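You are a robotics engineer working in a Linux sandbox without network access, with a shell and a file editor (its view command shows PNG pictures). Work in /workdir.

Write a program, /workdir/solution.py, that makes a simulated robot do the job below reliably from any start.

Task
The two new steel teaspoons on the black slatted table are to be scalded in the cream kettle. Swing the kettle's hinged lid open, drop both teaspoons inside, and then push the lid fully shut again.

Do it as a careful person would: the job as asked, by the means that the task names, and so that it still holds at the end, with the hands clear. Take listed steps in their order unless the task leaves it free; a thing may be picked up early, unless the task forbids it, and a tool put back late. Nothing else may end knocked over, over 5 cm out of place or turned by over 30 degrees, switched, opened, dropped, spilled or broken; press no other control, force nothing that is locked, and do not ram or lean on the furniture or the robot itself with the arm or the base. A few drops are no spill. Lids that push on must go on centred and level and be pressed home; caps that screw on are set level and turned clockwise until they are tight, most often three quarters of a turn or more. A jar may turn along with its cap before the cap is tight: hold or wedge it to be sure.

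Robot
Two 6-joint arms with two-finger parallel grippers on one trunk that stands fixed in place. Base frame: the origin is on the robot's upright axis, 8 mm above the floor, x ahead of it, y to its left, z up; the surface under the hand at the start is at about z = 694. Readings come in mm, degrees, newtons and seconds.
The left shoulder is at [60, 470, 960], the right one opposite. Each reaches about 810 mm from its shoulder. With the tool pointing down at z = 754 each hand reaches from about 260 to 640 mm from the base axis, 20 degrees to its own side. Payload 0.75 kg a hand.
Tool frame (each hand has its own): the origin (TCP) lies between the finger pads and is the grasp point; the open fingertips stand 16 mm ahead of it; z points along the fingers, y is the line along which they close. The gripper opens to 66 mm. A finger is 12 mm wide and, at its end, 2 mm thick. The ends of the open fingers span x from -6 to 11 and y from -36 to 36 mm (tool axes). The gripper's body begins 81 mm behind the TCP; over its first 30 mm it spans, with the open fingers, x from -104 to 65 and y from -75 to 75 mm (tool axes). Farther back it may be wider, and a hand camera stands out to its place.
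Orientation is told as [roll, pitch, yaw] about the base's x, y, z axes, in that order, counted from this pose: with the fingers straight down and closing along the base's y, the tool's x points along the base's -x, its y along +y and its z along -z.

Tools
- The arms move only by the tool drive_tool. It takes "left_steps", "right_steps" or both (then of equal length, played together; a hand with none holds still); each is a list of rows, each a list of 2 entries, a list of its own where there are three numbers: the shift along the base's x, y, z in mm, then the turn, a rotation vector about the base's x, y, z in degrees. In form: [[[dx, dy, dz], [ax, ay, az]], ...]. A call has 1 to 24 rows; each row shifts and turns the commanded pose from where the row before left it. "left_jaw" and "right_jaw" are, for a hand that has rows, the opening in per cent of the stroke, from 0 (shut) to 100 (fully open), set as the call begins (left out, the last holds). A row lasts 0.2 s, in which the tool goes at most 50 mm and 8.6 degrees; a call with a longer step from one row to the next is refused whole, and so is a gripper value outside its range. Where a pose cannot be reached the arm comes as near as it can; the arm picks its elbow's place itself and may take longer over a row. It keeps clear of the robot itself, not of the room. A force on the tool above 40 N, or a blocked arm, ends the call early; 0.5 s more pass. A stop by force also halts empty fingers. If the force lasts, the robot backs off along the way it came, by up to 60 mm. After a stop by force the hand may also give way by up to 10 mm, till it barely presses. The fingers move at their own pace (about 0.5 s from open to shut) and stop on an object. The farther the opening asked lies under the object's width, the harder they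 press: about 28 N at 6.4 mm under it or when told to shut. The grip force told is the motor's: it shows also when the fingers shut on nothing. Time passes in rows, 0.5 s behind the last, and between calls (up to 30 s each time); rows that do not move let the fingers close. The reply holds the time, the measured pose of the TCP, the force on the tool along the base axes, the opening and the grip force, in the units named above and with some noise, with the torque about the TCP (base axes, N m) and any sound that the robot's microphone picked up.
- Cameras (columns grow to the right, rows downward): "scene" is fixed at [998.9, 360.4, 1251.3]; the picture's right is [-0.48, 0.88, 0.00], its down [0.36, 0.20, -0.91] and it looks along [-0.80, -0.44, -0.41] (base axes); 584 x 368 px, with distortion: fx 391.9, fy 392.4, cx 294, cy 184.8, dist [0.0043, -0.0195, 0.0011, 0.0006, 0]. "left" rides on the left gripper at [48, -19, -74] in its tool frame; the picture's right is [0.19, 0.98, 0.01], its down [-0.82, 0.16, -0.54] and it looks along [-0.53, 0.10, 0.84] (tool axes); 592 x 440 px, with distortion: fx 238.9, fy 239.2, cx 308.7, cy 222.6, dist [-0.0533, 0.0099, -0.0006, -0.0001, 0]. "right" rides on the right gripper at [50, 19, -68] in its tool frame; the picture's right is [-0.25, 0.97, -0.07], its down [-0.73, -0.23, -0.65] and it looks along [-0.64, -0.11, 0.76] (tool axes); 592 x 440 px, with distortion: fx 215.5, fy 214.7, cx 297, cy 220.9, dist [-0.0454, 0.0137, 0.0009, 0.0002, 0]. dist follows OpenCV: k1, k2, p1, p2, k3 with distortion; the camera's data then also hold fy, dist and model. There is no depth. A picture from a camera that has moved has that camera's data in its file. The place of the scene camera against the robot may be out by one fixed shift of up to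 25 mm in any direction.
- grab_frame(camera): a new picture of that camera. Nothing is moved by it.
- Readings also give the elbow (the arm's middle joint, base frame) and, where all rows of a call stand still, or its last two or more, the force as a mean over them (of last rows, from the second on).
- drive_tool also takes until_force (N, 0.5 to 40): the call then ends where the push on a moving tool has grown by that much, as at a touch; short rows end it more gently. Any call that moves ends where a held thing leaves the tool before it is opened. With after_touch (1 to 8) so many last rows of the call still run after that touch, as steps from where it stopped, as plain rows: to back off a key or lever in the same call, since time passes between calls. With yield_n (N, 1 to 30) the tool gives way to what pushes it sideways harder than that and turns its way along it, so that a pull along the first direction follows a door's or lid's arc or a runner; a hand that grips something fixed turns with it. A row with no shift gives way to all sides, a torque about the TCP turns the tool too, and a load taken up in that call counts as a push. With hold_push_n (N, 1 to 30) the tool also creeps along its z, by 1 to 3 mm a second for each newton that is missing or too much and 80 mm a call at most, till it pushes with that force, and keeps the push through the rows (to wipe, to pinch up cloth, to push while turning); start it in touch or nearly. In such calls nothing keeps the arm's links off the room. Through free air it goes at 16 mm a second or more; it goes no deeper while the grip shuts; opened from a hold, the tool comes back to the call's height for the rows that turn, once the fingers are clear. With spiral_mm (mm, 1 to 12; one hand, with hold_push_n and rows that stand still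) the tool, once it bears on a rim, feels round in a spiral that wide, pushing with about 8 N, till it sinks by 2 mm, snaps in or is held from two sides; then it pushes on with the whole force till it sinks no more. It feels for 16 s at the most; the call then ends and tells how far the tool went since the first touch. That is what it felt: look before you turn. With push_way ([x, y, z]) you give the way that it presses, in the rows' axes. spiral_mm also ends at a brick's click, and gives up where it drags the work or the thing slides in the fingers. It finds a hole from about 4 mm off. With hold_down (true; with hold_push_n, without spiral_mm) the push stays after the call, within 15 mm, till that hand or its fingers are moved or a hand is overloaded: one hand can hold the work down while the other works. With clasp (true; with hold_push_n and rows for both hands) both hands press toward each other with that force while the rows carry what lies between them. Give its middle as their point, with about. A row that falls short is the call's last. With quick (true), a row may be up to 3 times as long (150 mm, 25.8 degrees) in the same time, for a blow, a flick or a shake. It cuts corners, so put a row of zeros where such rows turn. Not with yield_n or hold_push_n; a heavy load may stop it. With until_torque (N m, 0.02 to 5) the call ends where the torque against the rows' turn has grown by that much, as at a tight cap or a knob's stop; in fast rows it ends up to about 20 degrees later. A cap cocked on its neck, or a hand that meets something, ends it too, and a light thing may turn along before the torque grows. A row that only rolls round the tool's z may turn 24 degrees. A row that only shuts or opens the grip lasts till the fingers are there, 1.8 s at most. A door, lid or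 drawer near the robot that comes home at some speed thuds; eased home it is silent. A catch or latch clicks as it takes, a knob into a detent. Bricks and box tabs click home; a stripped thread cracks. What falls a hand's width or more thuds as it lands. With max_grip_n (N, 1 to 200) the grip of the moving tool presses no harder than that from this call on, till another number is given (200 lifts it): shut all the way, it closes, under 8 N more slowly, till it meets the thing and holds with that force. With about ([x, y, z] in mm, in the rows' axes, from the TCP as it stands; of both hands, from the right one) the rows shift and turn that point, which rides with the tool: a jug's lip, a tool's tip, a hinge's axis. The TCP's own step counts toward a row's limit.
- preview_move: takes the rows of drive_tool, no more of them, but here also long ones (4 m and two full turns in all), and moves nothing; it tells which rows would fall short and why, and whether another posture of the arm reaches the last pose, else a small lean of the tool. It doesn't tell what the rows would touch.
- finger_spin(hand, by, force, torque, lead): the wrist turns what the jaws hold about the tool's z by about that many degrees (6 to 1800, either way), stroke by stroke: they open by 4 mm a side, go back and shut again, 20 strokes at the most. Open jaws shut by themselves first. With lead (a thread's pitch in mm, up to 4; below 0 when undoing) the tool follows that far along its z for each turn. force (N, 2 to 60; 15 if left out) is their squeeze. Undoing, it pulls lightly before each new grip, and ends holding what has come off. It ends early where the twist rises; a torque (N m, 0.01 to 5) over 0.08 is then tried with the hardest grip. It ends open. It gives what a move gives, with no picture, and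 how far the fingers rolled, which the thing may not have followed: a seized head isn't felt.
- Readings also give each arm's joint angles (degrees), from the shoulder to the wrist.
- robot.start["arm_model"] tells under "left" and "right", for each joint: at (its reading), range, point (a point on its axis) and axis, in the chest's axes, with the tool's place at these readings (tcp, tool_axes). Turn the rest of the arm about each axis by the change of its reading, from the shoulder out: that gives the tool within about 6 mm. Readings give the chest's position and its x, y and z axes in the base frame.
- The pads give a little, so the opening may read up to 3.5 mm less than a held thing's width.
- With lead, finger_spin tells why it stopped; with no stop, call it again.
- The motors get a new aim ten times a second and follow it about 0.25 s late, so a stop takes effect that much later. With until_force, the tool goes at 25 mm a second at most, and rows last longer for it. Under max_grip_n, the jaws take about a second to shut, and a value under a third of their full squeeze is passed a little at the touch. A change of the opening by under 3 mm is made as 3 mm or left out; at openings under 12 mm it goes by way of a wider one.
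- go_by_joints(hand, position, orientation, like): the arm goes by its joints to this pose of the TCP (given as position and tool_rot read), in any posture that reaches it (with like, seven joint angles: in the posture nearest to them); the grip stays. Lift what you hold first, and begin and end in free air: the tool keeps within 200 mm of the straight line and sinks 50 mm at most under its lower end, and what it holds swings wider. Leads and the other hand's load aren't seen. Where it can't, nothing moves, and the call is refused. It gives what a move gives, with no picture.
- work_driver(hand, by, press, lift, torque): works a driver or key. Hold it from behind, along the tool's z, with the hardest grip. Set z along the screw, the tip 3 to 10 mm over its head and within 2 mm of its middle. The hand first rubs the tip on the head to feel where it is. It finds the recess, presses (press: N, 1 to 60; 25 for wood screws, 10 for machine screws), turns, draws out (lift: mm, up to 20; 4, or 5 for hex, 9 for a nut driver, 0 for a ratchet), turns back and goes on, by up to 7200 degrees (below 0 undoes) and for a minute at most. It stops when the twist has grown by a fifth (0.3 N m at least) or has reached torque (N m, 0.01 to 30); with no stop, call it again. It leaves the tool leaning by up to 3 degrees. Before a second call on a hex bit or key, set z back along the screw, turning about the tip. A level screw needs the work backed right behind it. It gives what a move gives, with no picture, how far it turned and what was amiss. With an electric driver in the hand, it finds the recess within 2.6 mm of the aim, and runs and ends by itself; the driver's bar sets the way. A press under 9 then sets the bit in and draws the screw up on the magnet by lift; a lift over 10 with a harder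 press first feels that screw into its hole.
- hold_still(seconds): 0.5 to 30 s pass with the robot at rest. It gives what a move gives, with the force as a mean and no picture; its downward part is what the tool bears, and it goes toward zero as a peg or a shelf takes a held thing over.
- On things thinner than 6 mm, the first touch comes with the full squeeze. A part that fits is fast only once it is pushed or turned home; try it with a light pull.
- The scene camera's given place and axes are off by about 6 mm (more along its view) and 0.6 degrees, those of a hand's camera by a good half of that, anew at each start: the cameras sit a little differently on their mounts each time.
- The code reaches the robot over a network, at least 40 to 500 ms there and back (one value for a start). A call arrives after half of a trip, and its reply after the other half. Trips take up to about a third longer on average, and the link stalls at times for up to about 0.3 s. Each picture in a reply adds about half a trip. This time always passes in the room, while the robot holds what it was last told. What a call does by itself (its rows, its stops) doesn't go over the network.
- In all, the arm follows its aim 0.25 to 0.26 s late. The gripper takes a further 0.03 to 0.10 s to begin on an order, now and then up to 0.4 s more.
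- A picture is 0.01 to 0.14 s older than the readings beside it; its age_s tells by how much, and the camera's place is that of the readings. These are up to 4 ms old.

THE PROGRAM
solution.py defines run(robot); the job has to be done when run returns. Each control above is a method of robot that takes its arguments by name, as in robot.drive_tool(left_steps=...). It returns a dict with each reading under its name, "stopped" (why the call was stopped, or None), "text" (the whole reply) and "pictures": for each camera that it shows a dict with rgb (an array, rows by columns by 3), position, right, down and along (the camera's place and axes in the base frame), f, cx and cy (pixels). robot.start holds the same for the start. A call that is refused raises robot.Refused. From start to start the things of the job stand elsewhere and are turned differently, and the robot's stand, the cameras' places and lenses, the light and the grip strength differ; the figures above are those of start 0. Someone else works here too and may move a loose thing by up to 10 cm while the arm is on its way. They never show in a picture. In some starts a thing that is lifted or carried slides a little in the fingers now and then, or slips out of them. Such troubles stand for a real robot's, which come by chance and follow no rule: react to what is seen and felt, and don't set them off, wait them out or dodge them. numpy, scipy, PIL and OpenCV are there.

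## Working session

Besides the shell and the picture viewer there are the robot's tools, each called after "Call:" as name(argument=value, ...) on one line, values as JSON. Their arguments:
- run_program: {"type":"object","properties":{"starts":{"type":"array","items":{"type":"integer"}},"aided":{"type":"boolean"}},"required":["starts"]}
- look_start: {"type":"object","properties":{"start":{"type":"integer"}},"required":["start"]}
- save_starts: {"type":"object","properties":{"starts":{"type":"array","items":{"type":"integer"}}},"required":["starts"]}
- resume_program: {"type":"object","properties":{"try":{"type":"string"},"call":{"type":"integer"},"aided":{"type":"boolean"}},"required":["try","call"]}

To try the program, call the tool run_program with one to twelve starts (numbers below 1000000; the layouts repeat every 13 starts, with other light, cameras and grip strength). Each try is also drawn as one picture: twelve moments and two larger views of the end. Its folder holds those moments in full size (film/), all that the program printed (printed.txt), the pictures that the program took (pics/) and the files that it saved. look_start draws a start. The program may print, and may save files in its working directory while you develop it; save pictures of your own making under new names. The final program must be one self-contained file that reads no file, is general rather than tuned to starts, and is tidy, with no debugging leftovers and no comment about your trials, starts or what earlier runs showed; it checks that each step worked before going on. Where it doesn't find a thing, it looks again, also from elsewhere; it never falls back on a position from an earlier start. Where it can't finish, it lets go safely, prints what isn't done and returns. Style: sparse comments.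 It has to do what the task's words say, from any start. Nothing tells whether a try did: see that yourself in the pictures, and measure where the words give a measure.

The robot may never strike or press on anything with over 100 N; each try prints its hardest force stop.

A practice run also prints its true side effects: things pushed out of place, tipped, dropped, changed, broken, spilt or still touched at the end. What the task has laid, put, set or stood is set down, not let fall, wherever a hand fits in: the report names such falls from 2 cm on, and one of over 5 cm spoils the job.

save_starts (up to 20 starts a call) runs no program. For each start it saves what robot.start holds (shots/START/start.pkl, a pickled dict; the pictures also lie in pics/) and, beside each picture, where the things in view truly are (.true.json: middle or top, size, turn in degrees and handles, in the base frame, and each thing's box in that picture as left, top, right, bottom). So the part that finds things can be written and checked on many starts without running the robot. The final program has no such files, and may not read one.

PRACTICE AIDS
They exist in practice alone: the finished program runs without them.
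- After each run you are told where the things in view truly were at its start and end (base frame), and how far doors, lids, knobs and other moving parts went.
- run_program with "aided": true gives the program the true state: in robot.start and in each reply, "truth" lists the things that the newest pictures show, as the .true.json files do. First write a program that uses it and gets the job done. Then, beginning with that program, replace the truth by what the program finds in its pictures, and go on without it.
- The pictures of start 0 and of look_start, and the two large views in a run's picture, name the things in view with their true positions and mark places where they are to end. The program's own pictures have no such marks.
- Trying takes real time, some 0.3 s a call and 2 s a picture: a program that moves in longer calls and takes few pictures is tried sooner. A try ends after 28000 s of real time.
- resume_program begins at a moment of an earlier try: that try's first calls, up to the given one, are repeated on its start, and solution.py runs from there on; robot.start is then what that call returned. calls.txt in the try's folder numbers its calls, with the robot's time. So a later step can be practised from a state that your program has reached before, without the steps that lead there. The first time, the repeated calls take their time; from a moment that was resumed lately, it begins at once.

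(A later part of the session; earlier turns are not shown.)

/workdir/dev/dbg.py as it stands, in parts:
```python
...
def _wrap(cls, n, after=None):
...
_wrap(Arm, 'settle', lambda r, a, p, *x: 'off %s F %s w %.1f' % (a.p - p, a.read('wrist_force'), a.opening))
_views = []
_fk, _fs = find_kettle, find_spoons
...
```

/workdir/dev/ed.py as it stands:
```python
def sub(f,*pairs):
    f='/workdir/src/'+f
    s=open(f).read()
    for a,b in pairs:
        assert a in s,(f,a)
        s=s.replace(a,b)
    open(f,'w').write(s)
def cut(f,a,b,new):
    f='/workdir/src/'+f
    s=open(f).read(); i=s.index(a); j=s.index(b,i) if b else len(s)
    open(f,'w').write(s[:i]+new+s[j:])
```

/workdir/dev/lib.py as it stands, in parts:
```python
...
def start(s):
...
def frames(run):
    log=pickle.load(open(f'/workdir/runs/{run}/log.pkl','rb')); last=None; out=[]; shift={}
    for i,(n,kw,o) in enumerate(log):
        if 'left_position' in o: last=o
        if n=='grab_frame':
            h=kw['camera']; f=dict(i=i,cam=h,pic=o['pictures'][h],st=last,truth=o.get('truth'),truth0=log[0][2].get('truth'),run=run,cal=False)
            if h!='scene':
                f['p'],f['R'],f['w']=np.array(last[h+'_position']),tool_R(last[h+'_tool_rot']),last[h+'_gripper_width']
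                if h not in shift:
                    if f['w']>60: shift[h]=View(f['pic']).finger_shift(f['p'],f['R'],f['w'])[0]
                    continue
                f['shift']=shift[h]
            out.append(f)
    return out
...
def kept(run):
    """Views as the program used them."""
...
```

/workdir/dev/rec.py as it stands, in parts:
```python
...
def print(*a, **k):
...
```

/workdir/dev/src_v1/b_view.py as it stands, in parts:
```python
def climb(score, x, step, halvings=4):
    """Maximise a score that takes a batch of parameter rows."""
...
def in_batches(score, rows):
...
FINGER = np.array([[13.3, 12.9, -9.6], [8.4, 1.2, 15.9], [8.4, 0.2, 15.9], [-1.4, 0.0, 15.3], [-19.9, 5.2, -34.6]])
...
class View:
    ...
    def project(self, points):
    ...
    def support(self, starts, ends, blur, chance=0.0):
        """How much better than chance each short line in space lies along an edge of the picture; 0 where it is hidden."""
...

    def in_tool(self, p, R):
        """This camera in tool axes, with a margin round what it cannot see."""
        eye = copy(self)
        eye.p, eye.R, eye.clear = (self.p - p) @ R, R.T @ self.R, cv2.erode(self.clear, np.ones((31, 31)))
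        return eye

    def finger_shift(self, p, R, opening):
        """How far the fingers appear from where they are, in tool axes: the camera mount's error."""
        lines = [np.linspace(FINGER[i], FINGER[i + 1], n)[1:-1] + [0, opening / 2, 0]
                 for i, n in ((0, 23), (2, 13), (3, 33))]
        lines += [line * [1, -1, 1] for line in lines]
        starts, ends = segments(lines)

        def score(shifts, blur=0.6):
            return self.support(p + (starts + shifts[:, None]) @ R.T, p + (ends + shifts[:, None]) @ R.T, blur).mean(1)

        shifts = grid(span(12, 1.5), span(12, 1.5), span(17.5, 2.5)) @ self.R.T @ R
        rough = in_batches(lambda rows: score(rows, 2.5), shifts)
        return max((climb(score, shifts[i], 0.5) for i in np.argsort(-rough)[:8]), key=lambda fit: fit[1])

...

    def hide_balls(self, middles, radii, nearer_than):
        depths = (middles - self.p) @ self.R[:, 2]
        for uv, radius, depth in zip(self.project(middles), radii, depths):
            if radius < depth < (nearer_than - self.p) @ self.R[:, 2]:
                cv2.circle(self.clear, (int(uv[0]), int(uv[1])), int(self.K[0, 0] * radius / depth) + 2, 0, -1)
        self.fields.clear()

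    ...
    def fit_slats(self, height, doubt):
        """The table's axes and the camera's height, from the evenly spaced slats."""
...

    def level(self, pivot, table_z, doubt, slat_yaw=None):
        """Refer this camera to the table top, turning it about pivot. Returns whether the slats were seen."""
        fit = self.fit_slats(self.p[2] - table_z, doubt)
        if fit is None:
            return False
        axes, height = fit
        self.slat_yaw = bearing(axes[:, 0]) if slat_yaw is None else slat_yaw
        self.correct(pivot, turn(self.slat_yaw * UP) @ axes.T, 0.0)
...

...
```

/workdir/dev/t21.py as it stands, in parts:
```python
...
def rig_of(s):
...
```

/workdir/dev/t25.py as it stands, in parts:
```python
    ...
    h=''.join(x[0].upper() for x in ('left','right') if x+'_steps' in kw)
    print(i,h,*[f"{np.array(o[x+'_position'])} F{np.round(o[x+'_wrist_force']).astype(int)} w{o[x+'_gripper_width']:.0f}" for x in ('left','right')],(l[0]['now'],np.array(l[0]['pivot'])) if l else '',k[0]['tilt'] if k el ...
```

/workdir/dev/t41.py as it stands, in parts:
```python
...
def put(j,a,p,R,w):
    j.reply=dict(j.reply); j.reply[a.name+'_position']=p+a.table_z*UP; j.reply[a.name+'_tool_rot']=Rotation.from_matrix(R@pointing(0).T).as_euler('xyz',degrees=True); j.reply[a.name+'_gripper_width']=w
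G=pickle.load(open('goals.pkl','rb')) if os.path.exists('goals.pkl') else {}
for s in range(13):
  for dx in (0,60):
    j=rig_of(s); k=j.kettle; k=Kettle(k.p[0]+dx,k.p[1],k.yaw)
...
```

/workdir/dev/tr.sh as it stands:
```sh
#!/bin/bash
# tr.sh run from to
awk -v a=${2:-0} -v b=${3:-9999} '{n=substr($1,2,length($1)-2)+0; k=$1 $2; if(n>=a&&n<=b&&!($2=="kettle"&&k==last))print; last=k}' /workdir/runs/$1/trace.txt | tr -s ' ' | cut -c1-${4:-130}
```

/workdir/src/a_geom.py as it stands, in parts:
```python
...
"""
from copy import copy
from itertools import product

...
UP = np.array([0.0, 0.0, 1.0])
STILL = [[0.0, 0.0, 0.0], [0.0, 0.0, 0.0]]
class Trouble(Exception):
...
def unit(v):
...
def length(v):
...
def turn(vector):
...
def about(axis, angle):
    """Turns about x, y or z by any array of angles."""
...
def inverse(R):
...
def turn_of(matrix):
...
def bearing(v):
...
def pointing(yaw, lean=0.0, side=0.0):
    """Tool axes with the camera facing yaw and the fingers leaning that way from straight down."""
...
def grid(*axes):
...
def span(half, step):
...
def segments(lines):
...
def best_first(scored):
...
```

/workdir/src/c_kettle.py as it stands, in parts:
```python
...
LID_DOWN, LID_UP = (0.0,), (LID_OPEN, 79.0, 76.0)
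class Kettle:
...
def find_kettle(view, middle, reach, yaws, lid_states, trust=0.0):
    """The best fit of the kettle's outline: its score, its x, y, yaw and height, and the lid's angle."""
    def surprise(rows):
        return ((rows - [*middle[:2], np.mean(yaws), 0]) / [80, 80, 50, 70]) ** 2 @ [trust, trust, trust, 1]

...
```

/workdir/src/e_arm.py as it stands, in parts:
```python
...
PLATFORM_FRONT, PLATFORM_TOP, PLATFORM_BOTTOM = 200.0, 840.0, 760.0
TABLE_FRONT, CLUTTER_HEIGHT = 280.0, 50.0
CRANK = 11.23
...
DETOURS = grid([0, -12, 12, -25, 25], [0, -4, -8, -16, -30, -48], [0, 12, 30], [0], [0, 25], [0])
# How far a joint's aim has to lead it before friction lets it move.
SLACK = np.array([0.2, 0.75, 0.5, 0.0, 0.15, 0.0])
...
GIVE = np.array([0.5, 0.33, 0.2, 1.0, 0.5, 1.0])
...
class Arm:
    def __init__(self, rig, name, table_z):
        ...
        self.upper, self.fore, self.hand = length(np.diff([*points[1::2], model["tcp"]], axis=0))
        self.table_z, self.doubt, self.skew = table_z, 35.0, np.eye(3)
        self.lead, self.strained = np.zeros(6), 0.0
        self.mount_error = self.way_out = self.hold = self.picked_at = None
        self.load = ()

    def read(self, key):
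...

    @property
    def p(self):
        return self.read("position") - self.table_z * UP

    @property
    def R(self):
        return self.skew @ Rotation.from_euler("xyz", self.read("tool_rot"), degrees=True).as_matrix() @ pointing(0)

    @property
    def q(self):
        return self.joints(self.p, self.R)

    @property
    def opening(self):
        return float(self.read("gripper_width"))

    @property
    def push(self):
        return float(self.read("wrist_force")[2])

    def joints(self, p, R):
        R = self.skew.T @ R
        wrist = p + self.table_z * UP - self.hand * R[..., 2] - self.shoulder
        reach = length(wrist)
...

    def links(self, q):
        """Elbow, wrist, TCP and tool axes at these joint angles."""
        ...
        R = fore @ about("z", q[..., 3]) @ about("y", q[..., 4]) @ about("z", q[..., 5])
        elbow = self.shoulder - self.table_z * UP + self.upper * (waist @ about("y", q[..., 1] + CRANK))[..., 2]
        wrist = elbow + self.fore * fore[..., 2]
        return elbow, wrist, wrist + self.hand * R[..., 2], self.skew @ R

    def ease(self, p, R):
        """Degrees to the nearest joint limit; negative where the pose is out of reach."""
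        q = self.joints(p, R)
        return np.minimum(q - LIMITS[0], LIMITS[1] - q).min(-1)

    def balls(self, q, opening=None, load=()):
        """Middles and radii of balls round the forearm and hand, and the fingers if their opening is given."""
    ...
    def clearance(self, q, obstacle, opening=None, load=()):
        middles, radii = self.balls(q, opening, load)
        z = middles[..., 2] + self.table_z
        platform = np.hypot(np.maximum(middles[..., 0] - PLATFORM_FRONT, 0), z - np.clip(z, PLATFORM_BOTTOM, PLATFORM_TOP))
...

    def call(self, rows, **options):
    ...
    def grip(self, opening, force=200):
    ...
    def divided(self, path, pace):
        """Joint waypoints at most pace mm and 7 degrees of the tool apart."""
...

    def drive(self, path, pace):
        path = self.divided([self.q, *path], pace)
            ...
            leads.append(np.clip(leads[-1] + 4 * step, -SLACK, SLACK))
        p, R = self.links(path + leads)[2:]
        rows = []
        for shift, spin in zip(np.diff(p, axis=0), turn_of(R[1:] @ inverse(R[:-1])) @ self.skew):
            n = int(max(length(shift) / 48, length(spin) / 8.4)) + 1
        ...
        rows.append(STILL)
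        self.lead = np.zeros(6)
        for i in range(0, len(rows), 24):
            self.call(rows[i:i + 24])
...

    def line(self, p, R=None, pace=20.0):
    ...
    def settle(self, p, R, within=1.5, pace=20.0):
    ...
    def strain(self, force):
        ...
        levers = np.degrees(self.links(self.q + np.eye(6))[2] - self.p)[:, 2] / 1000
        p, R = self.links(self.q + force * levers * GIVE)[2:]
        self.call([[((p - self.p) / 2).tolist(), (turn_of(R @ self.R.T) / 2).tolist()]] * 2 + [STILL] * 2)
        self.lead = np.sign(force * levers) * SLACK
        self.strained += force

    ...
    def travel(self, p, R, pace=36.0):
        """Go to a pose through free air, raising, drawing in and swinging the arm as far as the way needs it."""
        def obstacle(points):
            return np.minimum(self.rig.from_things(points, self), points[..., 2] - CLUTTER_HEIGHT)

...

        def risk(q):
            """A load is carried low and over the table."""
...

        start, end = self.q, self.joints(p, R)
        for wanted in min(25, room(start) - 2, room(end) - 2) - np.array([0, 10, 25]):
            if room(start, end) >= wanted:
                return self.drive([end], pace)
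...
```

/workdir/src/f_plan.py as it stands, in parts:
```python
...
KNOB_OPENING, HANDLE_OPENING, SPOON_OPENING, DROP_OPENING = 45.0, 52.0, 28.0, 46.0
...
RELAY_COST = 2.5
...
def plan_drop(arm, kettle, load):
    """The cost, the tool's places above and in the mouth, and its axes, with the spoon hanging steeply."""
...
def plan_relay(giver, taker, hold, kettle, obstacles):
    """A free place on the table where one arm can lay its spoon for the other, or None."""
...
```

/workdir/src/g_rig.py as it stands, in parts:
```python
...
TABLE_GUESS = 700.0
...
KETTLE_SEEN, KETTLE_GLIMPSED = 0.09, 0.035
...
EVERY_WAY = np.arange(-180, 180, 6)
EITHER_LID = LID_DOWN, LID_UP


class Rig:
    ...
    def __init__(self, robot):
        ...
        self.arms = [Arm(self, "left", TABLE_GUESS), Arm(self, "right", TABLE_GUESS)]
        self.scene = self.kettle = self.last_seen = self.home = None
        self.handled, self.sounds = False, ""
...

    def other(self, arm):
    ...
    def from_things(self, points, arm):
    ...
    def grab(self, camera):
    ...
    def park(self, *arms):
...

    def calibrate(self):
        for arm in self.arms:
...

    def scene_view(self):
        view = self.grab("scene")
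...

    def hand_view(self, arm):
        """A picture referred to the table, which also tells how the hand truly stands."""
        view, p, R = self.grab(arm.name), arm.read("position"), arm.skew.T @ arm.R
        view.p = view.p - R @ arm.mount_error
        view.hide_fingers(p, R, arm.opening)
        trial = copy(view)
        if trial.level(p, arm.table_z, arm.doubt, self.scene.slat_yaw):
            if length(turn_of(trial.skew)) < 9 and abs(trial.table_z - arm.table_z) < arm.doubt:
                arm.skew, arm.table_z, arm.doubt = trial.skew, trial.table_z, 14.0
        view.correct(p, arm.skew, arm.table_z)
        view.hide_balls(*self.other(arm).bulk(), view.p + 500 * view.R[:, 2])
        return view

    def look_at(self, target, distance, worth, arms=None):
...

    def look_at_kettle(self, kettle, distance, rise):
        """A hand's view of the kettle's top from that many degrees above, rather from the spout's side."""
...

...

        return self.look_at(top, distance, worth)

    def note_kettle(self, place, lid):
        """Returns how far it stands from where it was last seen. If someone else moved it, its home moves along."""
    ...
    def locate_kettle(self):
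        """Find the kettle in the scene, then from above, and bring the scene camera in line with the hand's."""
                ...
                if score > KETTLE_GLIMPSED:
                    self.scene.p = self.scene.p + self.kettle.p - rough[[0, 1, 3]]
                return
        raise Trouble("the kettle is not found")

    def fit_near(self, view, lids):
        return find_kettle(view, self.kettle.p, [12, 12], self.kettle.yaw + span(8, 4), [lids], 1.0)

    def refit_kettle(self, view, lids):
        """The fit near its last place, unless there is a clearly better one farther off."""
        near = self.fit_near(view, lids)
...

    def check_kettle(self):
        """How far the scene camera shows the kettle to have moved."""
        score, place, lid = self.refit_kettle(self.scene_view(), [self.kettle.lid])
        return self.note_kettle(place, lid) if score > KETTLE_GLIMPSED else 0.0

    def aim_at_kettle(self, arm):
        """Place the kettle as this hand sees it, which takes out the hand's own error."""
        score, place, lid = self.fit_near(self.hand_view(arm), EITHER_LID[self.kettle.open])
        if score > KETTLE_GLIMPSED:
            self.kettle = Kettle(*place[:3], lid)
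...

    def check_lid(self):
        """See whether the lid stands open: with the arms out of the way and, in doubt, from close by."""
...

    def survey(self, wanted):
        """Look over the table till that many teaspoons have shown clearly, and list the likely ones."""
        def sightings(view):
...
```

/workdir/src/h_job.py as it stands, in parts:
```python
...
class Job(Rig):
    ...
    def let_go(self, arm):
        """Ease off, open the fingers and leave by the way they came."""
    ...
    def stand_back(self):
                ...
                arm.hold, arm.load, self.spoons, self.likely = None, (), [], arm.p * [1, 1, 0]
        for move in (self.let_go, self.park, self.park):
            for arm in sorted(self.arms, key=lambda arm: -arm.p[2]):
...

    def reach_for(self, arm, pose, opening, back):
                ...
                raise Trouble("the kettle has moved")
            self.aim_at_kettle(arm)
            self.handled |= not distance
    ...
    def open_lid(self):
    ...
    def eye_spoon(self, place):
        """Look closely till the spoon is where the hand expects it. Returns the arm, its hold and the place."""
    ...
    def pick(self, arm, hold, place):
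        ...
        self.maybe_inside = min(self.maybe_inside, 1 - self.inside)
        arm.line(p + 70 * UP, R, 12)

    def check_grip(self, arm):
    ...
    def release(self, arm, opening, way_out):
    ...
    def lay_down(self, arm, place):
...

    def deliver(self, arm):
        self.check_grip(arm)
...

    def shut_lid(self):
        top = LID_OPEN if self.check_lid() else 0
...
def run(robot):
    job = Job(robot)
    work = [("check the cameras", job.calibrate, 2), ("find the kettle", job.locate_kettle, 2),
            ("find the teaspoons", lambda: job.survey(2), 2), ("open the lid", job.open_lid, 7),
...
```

```bash
cd /workdir/dev; cat > t46.py <<'E'
from t21 import *
np.set_printoptions(precision=1)
D={**pickle.load(open('e18.pkl','rb')),**pickle.load(open('e19.pkl','rb'))}
j=rig_of(0); A={a.name:a for a in j.arms}
for a in j.arms: a.table_z=0
def jac(a,q):
    p,R=a.links(q)[2:]; P,Q=a.links(q+0.1*np.eye(6))[2:]
    return 10*(P-p).T,10*turn_of(Q@R.T).T
def rows(a,o):
    q=a.joints(o['p'],o['R']); Jp,Jr=jac(a,q)
    Mr=np.hstack([Jr,o['R'],np.zeros((3,6))]); Mp=np.hstack([Jp,np.zeros((3,3)),o['R'],np.eye(3)])
    return Mr,Mp
if __name__=='__main__':
  print(A['left'].upper,A['left'].fore,A['left'].hand)
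  for (run,h),obs in D.items():
    if len(obs)<8: continue
    a=A[h]; M=[];y=[];w=[];kind=[]
    for o in obs:
        Mr,Mp=rows(a,o)
        M+=[*Mr,Mp[2]]; y+=[*o['skew'],o['dz']]; w+=[1/.4]*3+[1/2]; kind+=[0,0,0,1]
        if o['xy'] is not None: M+=[*Mp[:2]]; y+=[*o['xy']]; w+=[1/2]*2; kind+=[2,2]
    M,y,w,kind=map(np.array,(M,y,w,kind)); prior=np.diag(1/np.array([4]*6+[.5]*3+[float(sys.argv[1])]*3+[float(sys.argv[2])]*3)); k=np.ones(len(y))
    for _ in range(8):
        x=np.linalg.lstsq(np.vstack([M*(w*k)[:,None],prior]),np.r_[y*w*k,np.zeros(15)],rcond=None)[0]; r=y-M@x; k=1/np.sqrt(1+(r*w/2)**2)
    print(run[:3],run[9:],h[0],len(obs),x[:6],x[9:12].round(),x[12:].round(),'res',*['%.1f/%.1f'%(np.percentile(abs(r[kind==c]),80),np.percentile(abs(y[kind==c]),80)) for c in range(3)])
E
python t46.py 2 2 | tr -s ' '
```

```text
305.8292660946627 299.99668331499936 199.71114140177556
017 0 l 14 [-0.2 -0.1 0.1 0.9 -0.6 2. ] [-1. 0. 2.] [-2. -0. -1.] res 0.1/2.4 1.5/3.2 1.3/2.8
017 10 l 10 [ 0.1 -0.1 0.3 0.4 -0.2 -4.4] [0. 1. 1.] [-0. -1. 2.] res 0.4/3.8 2.1/1.9 2.8/2.5
017 2 r 11 [ 1.4 -0.1 -0.1 -2.6 -1.5 1.9] [ 1. -1. -0.] [-3. -1. -1.] res 0.2/2.5 1.1/3.1 1.0/6.1
017 4 r 9 [-1.5 -0.3 0.1 5.2 0. -1.6] [-1. -2. -0.] [ 1. -3. -0.] res 0.2/4.6 1.1/11.4 1.2/6.9
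018 1 r 9 [ 1.6 -0.3 0.4 -2.3 -1.7 -1.6] [ 0. -1. 0.] [-0. -1. -0.] res 0.1/3.3 0.3/3.8 0.8/4.3
018 3 l 8 [-0.4 -0.7 1.2 0.4 -1.9 1.3] [1. 0. 1.] [-1. -1. -1.] res 0.3/1.8 3.5/4.9 0.6/3.8
018 5 l 8 [ 0.5 -0.9 1. -1.8 -1.5 2.1] [-1. 0. 1.] [-1. 0. -1.] res 0.1/2.1 0.5/5.1 0.8/1.7
018 6 r 16 [ 1.7 0. -0.1 -3.7 -1. -0.6] [ 0. -0. -0.] [ 0. -0. 0.] res 0.2/3.3 1.4/4.0 1.3/4.0
018 6 l 8 [ 0. -0.7 1.1 -0.8 -1.9 -4.5] [-0. -0. -0.] [-1. 0. -0.] res 0.2/3.7 1.5/2.4 1.4/5.5
018 9 r 9 [-0.4 -0.1 0.2 0.3 1. -3.4] [-0. 0. 1.] [3. 1. 1.] res 0.1/2.6 0.7/1.9 1.7/4.2
019 13 l 15 [ 0. -0.1 0.1 0.9 -0.6 1.7] [-0. 0. 1.] [-4. -3. -1.] res 0.2/1.8 1.2/1.6 1.0/3.2
019 14 r 25 [ 1.3 -0.1 0.1 -2.1 -1.5 -1.7] [-1. -1. 1.] [-1. -0. 1.] res 0.1/3.2 0.5/3.4 0.9/6.8
019 14 l 18 [ 0.1 -0.7 1. -0.6 -1.4 -0.5] [-0. 0. 2.] [-0. -0. 0.] res 0.2/1.3 0.9/3.2 1.3/1.5
019 15 r 15 [ 1.3 -0.2 0.1 -2.5 -1.5 2.2] [-1. -1. -0.] [-2. 0. -2.] res 0.2/2.4 0.8/8.2 2.2/7.5
019 17 r 29 [-1.5 -0.6 0.2 5.1 0.2 -1.6] [-2. -1. 1.] [ 2. -4. -2.] res 0.1/4.3 0.7/8.9 1.1/8.5
019 17 l 15 [-0.1 -0.2 0.1 -0.5 -1.1 0.4] [-0. 0. -0.] [ 0. 0. -0.] res 0.1/1.0 1.3/3.2 1.8/4.8
019 19 r 10 [ 1.4 -0.2 0.2 -3.7 -1. -0.5] [0. 0. 2.] [-1. 2. -1.] res 0.3/3.2 1.3/8.9 1.0/8.2
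019 20 r 9 [-1.2 -0.1 -0.6 3.1 1.7 -4.7] [0. 0. 1.] [ 2. -2. 0.] res 0.3/3.5 1.1/2.1 0.5/10.8
019 21 l 13 [ 1. 0.3 -0.5 -2.2 1.4 -1. ] [ 2. 1. -0.] [ 2. -1. 2.] res 0.2/3.0 1.2/2.8 0.9/5.7
019 21 r 10 [-0.8 0.2 -0.4 3.5 1.2 -0.9] [-2. 2. -1.] [ 3. -2. 0.] res 0.2/2.8 1.8/6.7 1.0/13.0
019 24 r 10 [-0.5 0. 0. 1.4 -0.4 -1.6] [ 0. -0. 0.] [-1. -1. 0.] res 0.2/1.1 0.8/1.4 0.9/2.0
```

```bash
cd /workdir/dev; cp -r ../src src_v2; cat > t47.py <<'E'
from lib import *
E=[]
for d in sorted(glob.glob('/workdir/runs/019*')):
    for h in ('left','right'):
        e=np.array([(np.array(f['pic']['position'])-f['p'])@f['R'] for f in frames(os.path.basename(d)) if f['cam']==h])
        E+=list(length(e-np.median(e,0)))
print(np.percentile(E,[50,90,99,100]))
d=start(0); print(d['arm_model']['right']['range'])
E
python t47.py
cat > e.py <<'E'
from ed import *
cut('b_view.py','    def in_tool(','    def finger_shift(','''    def in_tool(self, p, R):
        self.p, self.R = (self.p - p) @ R, R.T @ self.R
        return self

''')
cut('b_view.py','    def finger_shift(','    def hide_balls(','''    def find_mount(self, opening):
        """The place in tool axes from which the fingers would look as they do, and how well they fit."""
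        lines = [np.linspace(FINGER[i], FINGER[i + 1], n)[1:-1] + [0, opening / 2, 0]
                 for i, n in ((0, 23), (2, 13), (3, 33))]
        starts, ends = segments(lines + [line * [1, -1, 1] for line in lines])

        def score(shifts, blur=0.6):
            return self.support(starts + shifts[:, None], ends + shifts[:, None], blur).mean(1)

        shifts = grid(span(12, 1.5), span(12, 1.5), span(17.5, 2.5)) @ self.R.T
        rough = in_batches(lambda rows: score(rows, 2.5), shifts)
        merit, shift = best_first(climb(score, shifts[i], 0.5)[::-1] for i in np.argsort(-rough)[:8])[0]
        return merit, self.p - shift

    def hide_fingers(self, opening):
        rows, cols = self.log.shape
        outline = np.vstack([[24, 45, -34], FINGER + [1, -1, 1], [-28, 6, -58]]) + [0, opening / 2, 0]
        for side in (1, -1):
            uv = self.project(outline * [1, side, 1])
            far = cols / 2 + side * cols
            uv = np.vstack([uv, [uv[-1, 0], 2 * rows], [far, 2 * rows], [far, uv[0, 1]]])
            cv2.fillPoly(self.clear, [np.round(uv).astype(np.int32)], 0)
        self.fields.clear()

''')
cut('b_view.py','\n    def level(',None,'')
sub('b_view.py',('"""The place in tool axes from which the fingers would look as they do, and how well they fit."""','"""How well the fingers\' outline fits, and the place in tool axes from which it looks so."""'))
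sub('e_arm.py',
("# How far a joint's aim","# How far the joints' readings and the camera's three axes tend to be out.\nDOUBTS = np.array([1.5, 0.6, 0.8, 3, 2, 3, 0.4, 0.4, 0.4])\n# How far a joint's aim"),
("        self.table_z, self.doubt, self.skew = table_z, 35.0, np.eye(3)\n","        self.origin, self.offsets, self.mount_turn, self.sightings = table_z * UP, np.zeros(6), np.zeros(3), []\n"),
("self.mount_error = self.way_out","self.eye = self.way_out"),
("        R = self.skew.T @ R\n        wrist = p + self.table_z * UP -","        wrist = p + self.origin -"),
("self.shoulder - self.table_z * UP +","self.shoulder - self.origin +"),
(", self.skew @ R\n",", R\n"),
("        q = self.joints(p, R)\n        return np.minimum","        q = self.joints(p, R) - self.offsets\n        return np.minimum"),
("middles[..., 2] + self.table_z","middles[..., 2] + self.origin[2]"),
("self.links(path + leads)[2:]","self.links(path + leads - self.offsets)[2:]"),
("turn_of(R[1:] @ inverse(R[:-1])) @ self.skew):","turn_of(R[1:] @ inverse(R[:-1]))):"),
("""        p, R = self.links(self.q + force * levers * GIVE)[2:]
        self.call([[((p - self.p) / 2).tolist(), (turn_of(R @ self.R.T) / 2).tolist()]] * 2 + [STILL] * 2)
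""","""        self.call(self.rows(np.linspace(self.q, self.q + force * levers * GIVE, 3)) + [STILL] * 2)
"""))
cut('e_arm.py','    @property\n    def p(self)','    @property\n    def opening','''    @property
    def told(self):
        """The tool's pose as the motors tell it."""
        return self.read("position"), Rotation.from_euler("xyz", self.read("tool_rot"), degrees=True).as_matrix() @ pointing(0)

    @property
    def q(self):
        p, R = self.told
        return self.joints(p - self.origin, R) + self.offsets

    @property
    def p(self):
        return self.links(self.q)[2]

    @property
    def R(self):
        return self.links(self.q)[3]

''')
sub('e_arm.py',
("    def ease(self","""    def camera(self, q, mount_turn):
        p, R = self.links(q)[2:]
        R = R @ turn(mount_turn)
        return p + R @ self.eye.p, R @ self.eye.R

    def learn(self, axes, height):
        \"\"\"Fit the joints' offsets and the table's height to the camera's axes and heights seen so far.\"\"\"
        self.sightings.append((self.q - self.offsets, axes, height))
        readings, axes, heights = map(np.array, zip(*self.sightings))

        def residuals(v):
            p, R = self.camera(readings + v[:6], v[6:9])
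            return np.r_[turn_of(R @ inverse(axes)).ravel() / 0.25, (p[:, 2] - v[9] - heights) / 1.5, v[:9] / DOUBTS]

        v = least_squares(residuals, np.r_[self.offsets, self.mount_turn, 0], loss="soft_l1", x_scale=np.r_[DOUBTS, 10]).x
        self.offsets, self.mount_turn, self.origin = v[:6], v[6:9], self.origin + v[9] * UP

    def ease(self"""))
cut('e_arm.py','    def drive(','        self.lead = np.zeros(6)\n        for i','''    def rows(self, path):
        p, R = self.links(path - self.offsets)[2:]
        rows = []
        for shift, spin in zip(np.diff(p, axis=0), turn_of(R[1:] @ inverse(R[:-1]))):
            n = int(max(length(shift) / 48, length(spin) / 8.4)) + 1
            rows += [[(shift / n).tolist(), (spin / n).tolist()]] * n
        return rows

    def drive(self, path, pace):
        path = self.divided([self.q, *path], pace)
        leads = [self.lead]
        for step in np.diff(path, axis=0):
            leads.append(np.clip(leads[-1] + 4 * step, -SLACK, SLACK))
        rows = self.rows(path + leads) + [STILL]
''')
E
python e.py; python - <<'E'
import sys; sys.path.insert(0,'.')
from t21 import *
np.set_printoptions(precision=1)
j=rig_of(0)
for a in j.arms:
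  for q in ([-50,5,75,45,95,0],[-45,-10,80,0,90,-60],[-35,20,55,-45,105,-60]):
    q=np.array(q)*[a.side,1,1,a.side,1,a.side]; p,R=a.links(q)[2:]; c=R@unit([-.58,0,.8]); b=a.balls(q,66)
    print(a.name,p,R[:,2],'hits',p-c*p[2]/c[2],'low',(b[0][:,2]-b[1]).min())
E
```

```text
[0.25 0.44 0.97 1.2 ]
[[-175.0, 175.0], [-104.0, 70.0], [0.0, 0.0], [2.0, 178.0], [-175.0, 175.0], [-105.0, 126.0], [-175.0, 175.0]]
left [417.2 263.  464.1] [ 0.6  0.4 -0.7] hits [1200.8  191.1    0. ] low 426.50695334729517
left [312.2 217.7 480.6] [ 0.2 -0.2 -0.9] hits [858.2 194.9   0. ] low 454.29453125742657
left [336.9 109.5 453.9] [-0.5 -0.5 -0.7] hits [397.3 -82.6   0. ] low 428.69778029511724
right [ 417.2 -263.1  464.1] [ 0.6 -0.4 -0.7] hits [1200.9 -191.1    0. ] low 426.55878159708027
right [ 312.2 -217.7  480.6] [ 0.2  0.2 -0.9] hits [ 858.2 -194.9    0. ] low 454.34146974292497
right [ 336.9 -109.5  454. ] [-0.5  0.5 -0.7] hits [397.3  82.7   0. ] low 428.73974126013275
```

```bash
cd /workdir/dev; cat > e.py <<'E'
from ed import *
cut('g_rig.py','    def calibrate(','    def scene_view(','''    def level_scene(self):
        for _ in range(3):
            self.scene = self.grab("scene")
            fit = self.scene.fit_slats(self.scene.p[2] - TABLE_GUESS - 15, 50)
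            if fit:
                self.slats = about("z", bearing(fit[0][:, 0]))
                self.scene.R, self.scene.p[2] = self.slats @ fit[0].T @ self.scene.R, fit[1]
                return
        raise Trouble("the slatted table is not seen")

    def find_eye(self, arm):
        """Place the hand's camera against its fingers, and keep a margin round what they hide."""
        fits = []
        for lean in (20, 40, 0):
            if fits:
                arm.line(arm.p, pointing(75 * arm.side, lean))
            eye = self.grab(arm.name).in_tool(*arm.told)
            fits = best_first([*fits, eye.find_mount(arm.opening)])
            if fits[0][0] > 0.45:
                break
        arm.eye, eye.p = eye, fits[0][1]
        eye.hide_fingers(arm.opening)
        eye.clear = cv2.erode(eye.clear, np.ones((31, 31)))

    def calibrate(self):
        self.park(*self.arms)
        self.level_scene()
        for arm in self.arms:
            self.find_eye(arm)
            for posture in SIGHTING_POSTURES:
                arm.travel(*arm.links(posture * [arm.side, 1, 1, arm.side, 1, arm.side])[2:])
                self.hand_view(arm)
            self.park(arm)
        if min(len(arm.sightings) for arm in self.arms) < 2:
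            raise Trouble("a hand's camera does not see the slatted table")

''')
cut('g_rig.py','    def hand_view(','        view.hide_balls(*self.other(arm)','''    def hand_view(self, arm):
        """A picture referred to the table, which also tells how the arm truly stands."""
        view = self.grab(arm.name)
        view.p, view.R = arm.eye.p, arm.eye.R
        view.hide_fingers(arm.opening)
        view.p, view.R = arm.camera(arm.q, arm.mount_turn)
        doubt = 40 if len(arm.sightings) < 3 else 12
        fit = view.fit_slats(view.p[2], doubt)
        if fit and length(turn_of(self.slats @ fit[0].T)) < 0.3 * doubt and abs(fit[1] - view.p[2]) < doubt:
            arm.learn(self.slats @ fit[0].T @ view.R, fit[1])
            view.p, view.R = arm.camera(arm.q, arm.mount_turn)
''')
sub('g_rig.py',
("EITHER_LID = LID_DOWN, LID_UP\n","EITHER_LID = LID_DOWN, LID_UP\nSIGHTING_POSTURES = np.array([[0, 26, 55, -45, 100, -50], [-45, -4, 82, 0, 90, 0], [-72, 10, 78, 45, 95, 50]])\n"),
("self.scene = self.kettle = self.last_seen","self.scene = self.slats = self.kettle = self.last_seen"),
("""                    self.scene.p = self.scene.p + self.kettle.p - rough[[0, 1, 3]]
                return
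        raise Trouble("the kettle is not found")
""","""                    self.scene.p = self.scene.p + self.kettle.p - rough[[0, 1, 3]]
                return
        raise Trouble("the kettle is not found")

    def agree_on_kettle(self):
        self.locate_kettle()
        for arm in self.arms:
            self.align(arm, self.look_at_kettle(self.kettle, 240, 55, [arm]))
"""),
("def look_at_kettle(self, kettle, distance, rise):","def look_at_kettle(self, kettle, distance, rise, arms=None):"),
("return self.look_at(top, distance, worth)","return self.look_at(top, distance, worth, arms)"),
("find_kettle(view, self.kettle.p, [12, 12], self.kettle.yaw + span(8, 4), [lids], 1.0)","find_kettle(view, self.kettle.p, [16, 16], self.kettle.yaw + span(8, 4), [lids], 1.0)"))
cut('g_rig.py','    def aim_at_kettle(','    def check_lid(','''    def align(self, arm, view):
        """Shift an arm's idea of where it is till its camera has the kettle in the right place."""
        score, place, lid = self.fit_near(view, EITHER_LID[self.kettle.open])
        weight = np.interp(score, [KETTLE_GLIMPSED, KETTLE_SEEN], [0, 1])
        arm.origin[:2] += weight * (place[:2] - self.kettle.p[:2])
        if weight > 0.5:
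            self.kettle = Kettle(*self.kettle.p[:2], place[2], lid)

''')
sub('h_job.py',("self.aim_at_kettle(arm)","self.align(arm, self.hand_view(arm))"),("job.locate_kettle, 2","job.agree_on_kettle, 2"))
sub('c_kettle.py',("@ [trust, trust, trust, 1]","@ [trust, trust, trust, 1 + 4 * trust]"))
sub('a_geom.py',("from copy import copy\n",""))
E
python e.py; grep -n "copy(\|table_z\|skew\|doubt" ../src/*.py | grep -v "^../src/b_"; sed -i '1s/^/from copy import copy\n/' lib.py; sed -i 's/a.table_z=\(.*\)$/a.origin=(\1)*UP/' t21.py replay.py; sed -i 's/a.table_z\*UP/a.origin/' t41.py
python - <<'E'
s=open('dbg.py').read()
s=s.replace("_views = []","_wrap(Arm, 'learn', lambda r, a, axes, h: '%s %s %s res %s %.1f' % (a.offsets, a.mount_turn, a.origin, turn_of(a.camera(a.q, a.mount_turn)[1] @ axes.T), a.camera(a.q, a.mount_turn)[0][2] - h))\n_wrap(Rig, 'align', lambda r, j, a, v: '%s %s' % (a.name, a.origin))\n_views = []")
open('dbg.py','w').write(s)
E
./mk.sh dev/dbg.py; ./tr.sh 019_start14 78 125 200 | grep -v kettle; ./f.sh 019_start14 84 90
```

```text
../src/e_arm.py:25:    def __init__(self, rig, name, table_z):
../src/e_arm.py:32:        self.origin, self.offsets, self.mount_turn, self.sightings = table_z * UP, np.zeros(6), np.zeros(3), []
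../src/g_rig.py:97:        doubt = 40 if len(arm.sightings) < 3 else 12
../src/g_rig.py:98:        fit = view.fit_slats(view.p[2], doubt)
../src/g_rig.py:99:        if fit and length(turn_of(self.slats @ fit[0].T)) < 0.3 * doubt and abs(fit[1] - view.p[2]) < doubt:
../src/g_rig.py:183:        """See whether the lid stands open: with the arms out of the way and, in doubt, from close by."""
[82] spoons left ((1.13 [360.7 70.2 -68. ]) (0.52 [ 409.2 148.1 -169.5]) (0.46 [396.5 201.7 -1.8]) (0.44 [ 491.8 168.7 -151.5])) [([359.0, 71.0], -68.0), ([365.0, 280.0], -1.0)]
[82] > pick left [0. 0. 0. 0.] [360.7 70.2 -68. ]
[85] settle left off [ 1.6 -1.3 0.5] F [-9.7 13.3 6.8] w 28.1
[87] settle left off [-0.1 -0.7 -1.6] F [ 7.8 -12.1 -0.1] w 28.1
[88] > stand_back 
[96] spoons left ((0.87 [365.2 281.2 -1.2]) (0.46 [343.3 260.4 137.8]) (0.35 [381.3 320. 170.5]) (0.33 [387.2 277. 156. ])) [([402.0, -4.0], -68.0), ([365.0, 280.0], -1.0)]
[96] > pick left [180. 0. 0. 0.] [365.2 281.2 -1.2]
[99] settle left off [-0.3 -0.5 -0.5] F [-8.2 4.8 6.5] w 28.1
[100] settle left off [ 0.8 -0. -0.1] F [-9. 5.7 7.5] w 28.1
[103] > deliver left
[111] settle left off [0.3 0.3 0.8] F [ 5.2 -27.9 -6.3] w 5.7
[116] settle left off [-1.5 -0.3 -5.4] F [-2.8 -1.4 4.7] w 5.7
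[121] > open_lid 
84 L 355.8 82.4 760.8 F-10 14 5 w28 330.6 -536.6 1129.9 F 2 1 -10 w0 81.7 423 -110 902 0 
85 L 358 79.6 739 F-10 13 7 w28 330.6 -536.6 1129.9 F1 0 -9 w0 81.7 423 -110 902 0 
86 L 356.8 79.2 719.5 F3 -3 5 w28 330.6 -536.6 1130 F1 1 -9 w0 81.7 423 -110 902 0 
87 L 356.3 80.2 718.9 F 8 -12 0 w28 330.6 -536.6 1130 F1 1 -8 w0 81.7 423 -110 902 0 
88 L 356.8 80.7 718.9 F5 -8 -2 w0 330.6 -536.6 1130 F2 0 -9 w0 81.7 423 -110 902 0 
89 L 357.5 80.8 719 F1 -2 -1 w28 330.6 -536.6 1130 F2 1 -9 w0 81.7 423 -110 902 0 
90 L 355.4 83.6 777.5 F-2 2 -9 w28 330.6 -536.6 1130 F1 1 -9 w0 81.7 423 -110 902 0 
```

```bash
cd /workdir/dev; cat > f.sh <<'E'
#!/bin/bash
# f.sh run from to [l|r]
cd /workdir/dev; python t25.py $@ | sed 's/array//; s/[][(),]//g; s/\. / /g; s/F /F/g' | tr -s ' '; echo
E
sed -i "s/for x in ('left','right')\],(l/for x in ('left','right') if x[0] in (sys.argv[4:] or ['lr'])[0]],(l/" t25.py; ./f.sh 019_start14 103 121 l; ./tr.sh 019_start14 230 260 120 | grep -v -e spoons; ./f.sh 019_start14 240 253 l; python t39.py '019*14'
```

```text
103 L 343.6 278 783.7 F-2 1 -11 w6 81.7 423 -110 902 0 
104 L 428 81.3 902.6 F-8 16 2 w6 81.7 423 -110 902 0 
105 L 350.4 -135 1001.5 F-4 26 2 w6 2.9 424 -111 902 0 
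107 L 348.3 -132.6 1000.7 F 5 -24 0 w6 2.3 424 -111 902 0 
108 L 347.3 -129 1000.9 F 5 -24 -4 w6 2.6 424 -111 902 0 
109 L 347.9 -128.7 1002.3 F-1 5 -7 w6 2.9 424 -111 902 0 
110 L 349.3 -127.9 1003.5 F 4 -25 -7 w6 2.9 424 -111 902 0 
111 L 348.1 -128.4 1009.7 F 5 -28 -6 w6 2.9 424 -111 902 0 
112 L 348.5 -126.5 996.6 F1 10 17 w6 -0.0 424 -111 902 0 click 
113 L 345.7 -128 943.5 F-5 19 15 w6 -0.0 424 -111 902 0 
114 L 345.9 -128.8 943.5 F-5 23 10 w6 -0.0 424 -112 902 0 
115 L 346.2 -128.8 943.7 F-1 -6 7 w6 -0.0 424 -112 902 0 
116 L 346.3 -129 943.5 F-3 -1 5 w6 -0.0 424 -112 902 0 
117 L 346.3 -128.5 943.9 F-1 5 1 w46 -0.0 423 -114 902 0 thud 
118 L 352.6 -125.8 970.9 F 0 -4 -10 w46 -0.0 423 -114 902 0 
119 L 506.1 298.3 1122.5 F14 -12 3 w46 -0.0 423 -114 902 0 
120 L 333.3 541.1 1143.7 F13 -1 8 w46 -0.0 423 -114 902 0 

[232] kettle scene (0.09 [ 357.1 -135.5 22.5 -0.5] 0.00) err [-1.1 -4.4] 0.1 true lid 82.0
[233] kettle scene (0.11 [ 356.4 -136.7 22.5 -1.2] 0.00) err [-1.8 -5.6] 0.1 true lid 82.0
[237] survey ([404. -3.5 -67.8])
[239] > pick left [ 0. 0. 20. 0.] [401.2 -4.5 -67.5]
[243] settle left off [-0.4 0.5 -2.4] F [ 4.4 -7. -1.6] w 28.1
[244] settle left off [ 1.7 -0.1 0.3] F [ 0.7 -1.6 4.9] w 28.1
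[247] > deliver left
[250] kettle scene (-0.13 [ 349.1 -123.7 24.2 -4.8] 82.00) err [ 8.3 76.5] -22.8 true lid 2.9
[250] > deliver left
[254] kettle scene (0.13 [ 339.1 -204.2 -135.5 5.2] 82.00) err [-1.7 -4. ] 177.5 true lid 2.2
[258] settle left off [-0.2 0.5 2.8] F [-3.5 12.1 16.5] w 5.7
240 L 377.2 52.4 780.5 F4 -4 6 w28 82.0 414 -108 902 0 
241 L 394.8 12.1 756.3 F-12 17 4 w28 82.0 414 -108 902 0 
242 L 393.3 11.3 736.4 F-2 3 6 w28 82.0 414 -108 902 0 
243 L 394.2 11.9 736.4 F4 -7 -2 w28 82.0 414 -108 902 0 
244 L 396.3 11.3 721.1 F1 -2 5 w28 82.0 414 -108 902 0 
245 L 395.6 11.9 719.4 F-13 18 12 w28 82.0 414 -108 902 0 
246 L 397.8 12.5 719.4 F-4 10 11 w6 82.0 414 -108 902 0 
247 L 385.2 16.3 768.3 F-1 2 -11 w6 82.0 414 -108 902 0 
248 L 340 -83.9 914.9 F3 -7 -9 w6 39.9 392 -123 902 0 
249 L 340.7 -132.5 1026.6 F-3 19 -5 w6 2.9 382 -156 902 0 
251 L 369.9 -96.8 946.2 F-2 4 3 w6 2.9 382 -156 902 0 
252 L 317.7 -171.6 1015.3 F7 -8 4 w6 2.9 382 -156 902 0 
253 L 337.6 -176.6 1012.6 F4 -2 10 w6 2.2 382 -156 902 0 

/019_start14 117 left flip 180.0 bowl z -1.00 y z 0.02 z z -0.02 ['thud', None, None, None]
/019_start14 263 left flip 0.0 bowl z -0.98 y z 0.01 z z -0.18 [None, None, None, None]
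```

```bash
cd /workdir/dev; cat > t48.py <<'E'
# scene views: score of the true lid state against the other one
from lib import *
R=[]
for d in sorted(glob.glob('/workdir/runs/'+sys.argv[1])):
    run=os.path.basename(d); seen=set()
    for v in kept(run):
        if v.kind!='kettle' or v.cam!='scene' or v.i in seen or v.k is None or v.i<11: continue
        seen.add(v.i); s=[find_kettle(v,v.k,[8,8],v.k[2]+span(4,4),[l],1.0)[0] for l in EITHER_LID]; o=int(v.lid>60)
        near=min(length(np.array(v.st[h+'_position'][:2])-v.k[:2]) for h in('left','right'))<200
        R.append((v.name,o,near,s[o],s[o]-s[1-o]))
pickle.dump(R,open(sys.argv[2],'wb'))
E
(python t48.py '019*' e19s.pkl & python t48.py '01[78]*' e18s.pkl; wait); python - <<'E'
import pickle,numpy as np
R=pickle.load(open('e19s.pkl','rb'))+pickle.load(open('e18s.pkl','rb'))
for o in (0,1):
  for near in (0,1):
    r=[x for x in R if x[1]==o and x[2]==near]
    print('open',o,'near',near,len(r),np.percentile([x[3] for x in r],[0,5,50]).round(3),np.percentile([x[4] for x in r],[0,5,50]).round(3),[(x[0],round(x[4],3)) for x in sorted(r,key=lambda x:x[4])[:3]])
E
```

```text
open 0 near 0 116 [0.07  0.151 0.2  ] [0.017 0.031 0.071] [('019/17.388', 0.017), ('019/17.387', 0.019), ('019/17.15', 0.024)]
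open 0 near 1 200 [0.07  0.109 0.182] [-0.032  0.001  0.046] [('019/14.276', -0.032), ('018/1.182', -0.011), ('019/14.281', -0.009)]
open 1 near 0 89 [0.142 0.156 0.232] [0.01  0.025 0.081] [('018/9.130', 0.01), ('018/9.104', 0.015), ('019/15.145', 0.016)]
open 1 near 1 77 [0.089 0.132 0.217] [0.01  0.017 0.065] [('019/20.108', 0.01), ('018/9.124', 0.012), ('019/15.208', 0.013)]
```

```bash
cd /workdir/dev; cat > e.py <<'E'
from ed import *
cut('e_arm.py','        def obstacle(points):','        def risk(q):','''        def gaps(q):
            obstacles = lambda points: self.rig.from_things(points, self), lambda points: points[..., 2] - CLUTTER_HEIGHT
            return np.stack([self.clearance(q, obstacle, self.opening, self.load) for obstacle in obstacles], -1)

        def room(*path):
            """What is left over the wanted gaps, which narrow toward the way's ends."""
            q = self.divided(path, 15)
            wanted = end_gaps - 3 + 0.25 * length(self.links(q)[2] - ends)[..., None]
            return (gaps(q) - wanted.min(0, initial=35)).min()

''')
sub('e_arm.py',
("        for wanted in min(25, room(start) - 2, room(end) - 2) - np.array([0, 10, 25]):\n","""        ends, end_gaps = np.array([[self.p], [p]]), gaps(np.array([[start], [end]]))
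        for wanted in (0, -8, -20):
"""),("CLUTTER_HEIGHT = 280.0, 50.0","CLUTTER_HEIGHT = 280.0, 40.0"))
cut('g_rig.py','    def check_kettle(','    def align(','''    def check_kettle(self):
        """How far the scene camera shows the kettle to have moved."""
        view = self.scene_view()
        score, place, lid = self.refit_kettle(view, [self.kettle.lid])
        if score < KETTLE_GLIMPSED or (self.kettle.open and score < self.refit_kettle(view, LID_DOWN)[0] - 0.005):
            raise Trouble("the kettle or its lid is not as it was")
        return self.note_kettle(place, lid)

''')
sub('h_job.py',
("for move in (self.let_go, self.park, self.park):","for move in (self.let_go, self.put_spoon_back, self.park, self.park):"),
("""        for arm in self.arms:
            if arm.hold is not None:
                self.lay_down(arm, arm.picked_at)
        if self.home:""","""        for arm in self.arms:
            self.put_spoon_back(arm)
        if self.home:"""),
("arm.line(p + 70 * UP, R, 12)","arm.line(p + 80 * UP, R, 12)"))
cut('h_job.py','    def deliver(','    def shut_lid(','''    def put_spoon_back(self, arm):
        if arm.hold is not None:
            self.lay_down(arm, arm.picked_at)

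    def deliver(self, arm):
        """Drop the held spoon in, or lay it ready for the other arm. It stays held if the kettle has moved meanwhile."""
        self.check_grip(arm)
        cost, above, p, R = plan_drop(arm, self.kettle, arm.load)
        if cost > RELAY_COST and cost > plan_drop(self.other(arm), self.kettle, arm.load)[0]:
            place = plan_relay(arm, self.other(arm), arm.hold, self.kettle, self.obstacles())
            if place is not None:
                self.lay_down(arm, place)
                return
        if not np.isfinite(cost):
            raise Trouble("the kettle's mouth is out of reach")
        arm.travel(above, R, 28)
        if self.check_kettle() > 12:
            return
        arm.settle(above, R, 3)
        arm.settle(p, R, 3, 10)
        self.release(arm, DROP_OPENING, above - p)
        if "thud" not in self.sounds:
            arm.grip(DROP_OPENING + 12)
        self.inside += "thud" in self.sounds
        self.maybe_inside += "thud" not in self.sounds
        self.let_go(arm)

    def next_spoon(self):
        """The arm, its hold and the place for a teaspoon that lies on the table, or None."""
        self.spoons = self.spoons[:2 - self.inside]
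        for afresh in (False, True):
            if afresh:
                self.survey(2 - self.inside)
            while self.spoons:
                target = self.eye_spoon(self.spoons.pop(0))
                if target:
                    return target
        return None

    def load_spoons(self):
        for _ in range(20):
            carrier = next((arm for arm in self.arms if arm.hold is not None), None)
            if carrier:
                self.deliver(carrier)
                continue
            if self.inside == 2:
                return
            self.open_lid()
            target = self.next_spoon()
            if target:
                self.pick(*target)
            elif self.surely_left:
                raise Trouble("a teaspoon is not found")
            else:
                return
        raise Trouble("the teaspoons do not get into the kettle")

''')
E
python e.py; ./mk.sh dev/dbg.py; rm goals.pkl; sed -i 's/k,1.4/k,1.6/; s/for dx in (0,60)/for dx in (0,)/' t41.py; python t41.py;  ./tr.sh 019_start14 160 190 120 | grep -v kettle;  ./f.sh 019_start14 181 187 l; ./f.sh 019_start17 147 152 r;
```

```text
0 0 [ 441.  -55. -277.] l c0.8 n53 x400 z471 b-117 t1 | l c0.8 n42 x321 z594 b121 t1
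1 0 [ 364. -133.   31.] l c0.1 n35 x238 z375 b-121 t1 | l c0.1 n53 x239 z418 b-121 t1
2 0 [ 458. -212.  -25.] r c0.0 n33 x375 z360 b-121 t1 | l c0.8 n24 x406 z336 b120 t1
3 0 [ 485.  -35. -104.] l c0.1 n36 x376 z389 b-119 t1 | l c0.1 n37 x305 z389 b-119 t1
4 0 [ 452. -184. -383.] l c0.4 n40 x354 z353 b-119 t1 | l c0.4 n55 x425 z403 b-119 t1
5 0 [488. -12. -90.] l c0.1 n38 x316 z353 b-121 t1 | l c0.1 n37 x379 z384 b-121 t1
6 0 [ 437. -203.  -13.] r c0.0 n38 x331 z359 b-120 t1 | l c0.4 n25 x414 z387 b120 t1
7 0 [ 401.  -64. -200.] l c0.9 n36 x287 z366 b121 t1 | l c0.9 n25 x422 z364 b121 t1
8 0 [537. -86. -98.] l c0.1 n31 x382 z349 b-119 t1 | l c0.1 n23 x428 z349 b-119 t1
9 0 [ 354. -170.  -18.] r c0.0 n57 x284 z384 b-121 t1 | l c0.1 n33 x335 z391 b-119 t1
10 0 [ 395. -106.   43.] l c0.1 n64 x265 z489 b-121 t1 | l c0.1 n41 x265 z494 b-121 t1
11 0 [ 414. -236. -117.] r c0.1 n42 x348 z312 b121 t1 | l c0.6 n32 x392 z352 b-118 t1
12 0 [ 409. -189.  -89.] l c0.2 n35 x381 z397 b-121 t1 | l c0.2 n33 x336 z356 b-121 t1
[161] settle left off [ 0.4 -0.2 -2.1] F [-0.3 0.9 -8.7] w 45.6
[165] settle left off [-0. -0.3 0.7] F [-13.5 18.9 -0.1] w 45.6
[166] pinch 22.3
[173] unlatch F [ 1.3 0.3 -7.4]
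[173] > swing left [ 75. -50. 0.] 5 18.00
[180] > swing left [ 75. -50. 0.] 18.00 84.00
[189] > stand_back 
[190] > open_lid 
181 L 367.5 -133.9 952.5 F-12 15 -3 w21 28.7 419 -108 902 0 
182 L 381.9 -124.8 968.1 F-12 13 2 w21 47.6 417 -109 902 0 
183 L 404.7 -112.1 976.4 F-18 17 5 w21 68.8 417 -109 902 0 
184 L 434.8 -95.4 976.6 F-9 6 9 w21 82.0 428 -102 902 4 
185 L 434.5 -95.6 976.6 F-2 2 0 w45 2.9 416 -108 902 0 
186 L 446.7 -51.2 944.2 F21 -16 -10 w45 2.9 416 -108 902 0 
187 L 333.1 539.9 1139.5 F13 0 8 w45 2.9 416 -108 902 0 

147 R 446.1 -209.6 936 F-9 -4 -2 w22 28.0 502 -241 895 0 
148 R 459.4 -220.3 948.7 F-16 -1 0 w22 48.0 501 -241 895 0 
149 R 482.1 -244.3 956.1 F-17 0 2 w22 71.0 501 -250 896 2 
150 R 504.8 -260.7 953.9 F-20 1 3 w22 82.0 508 -262 896 5 
151 R 506.3 -262.5 954.9 F-12 1 3 w45 2.9 497 -238 895 0 
152 R 518.9 -303.9 949.3 F-20 3 6 w45 2.9 497 -238 895 0 
```

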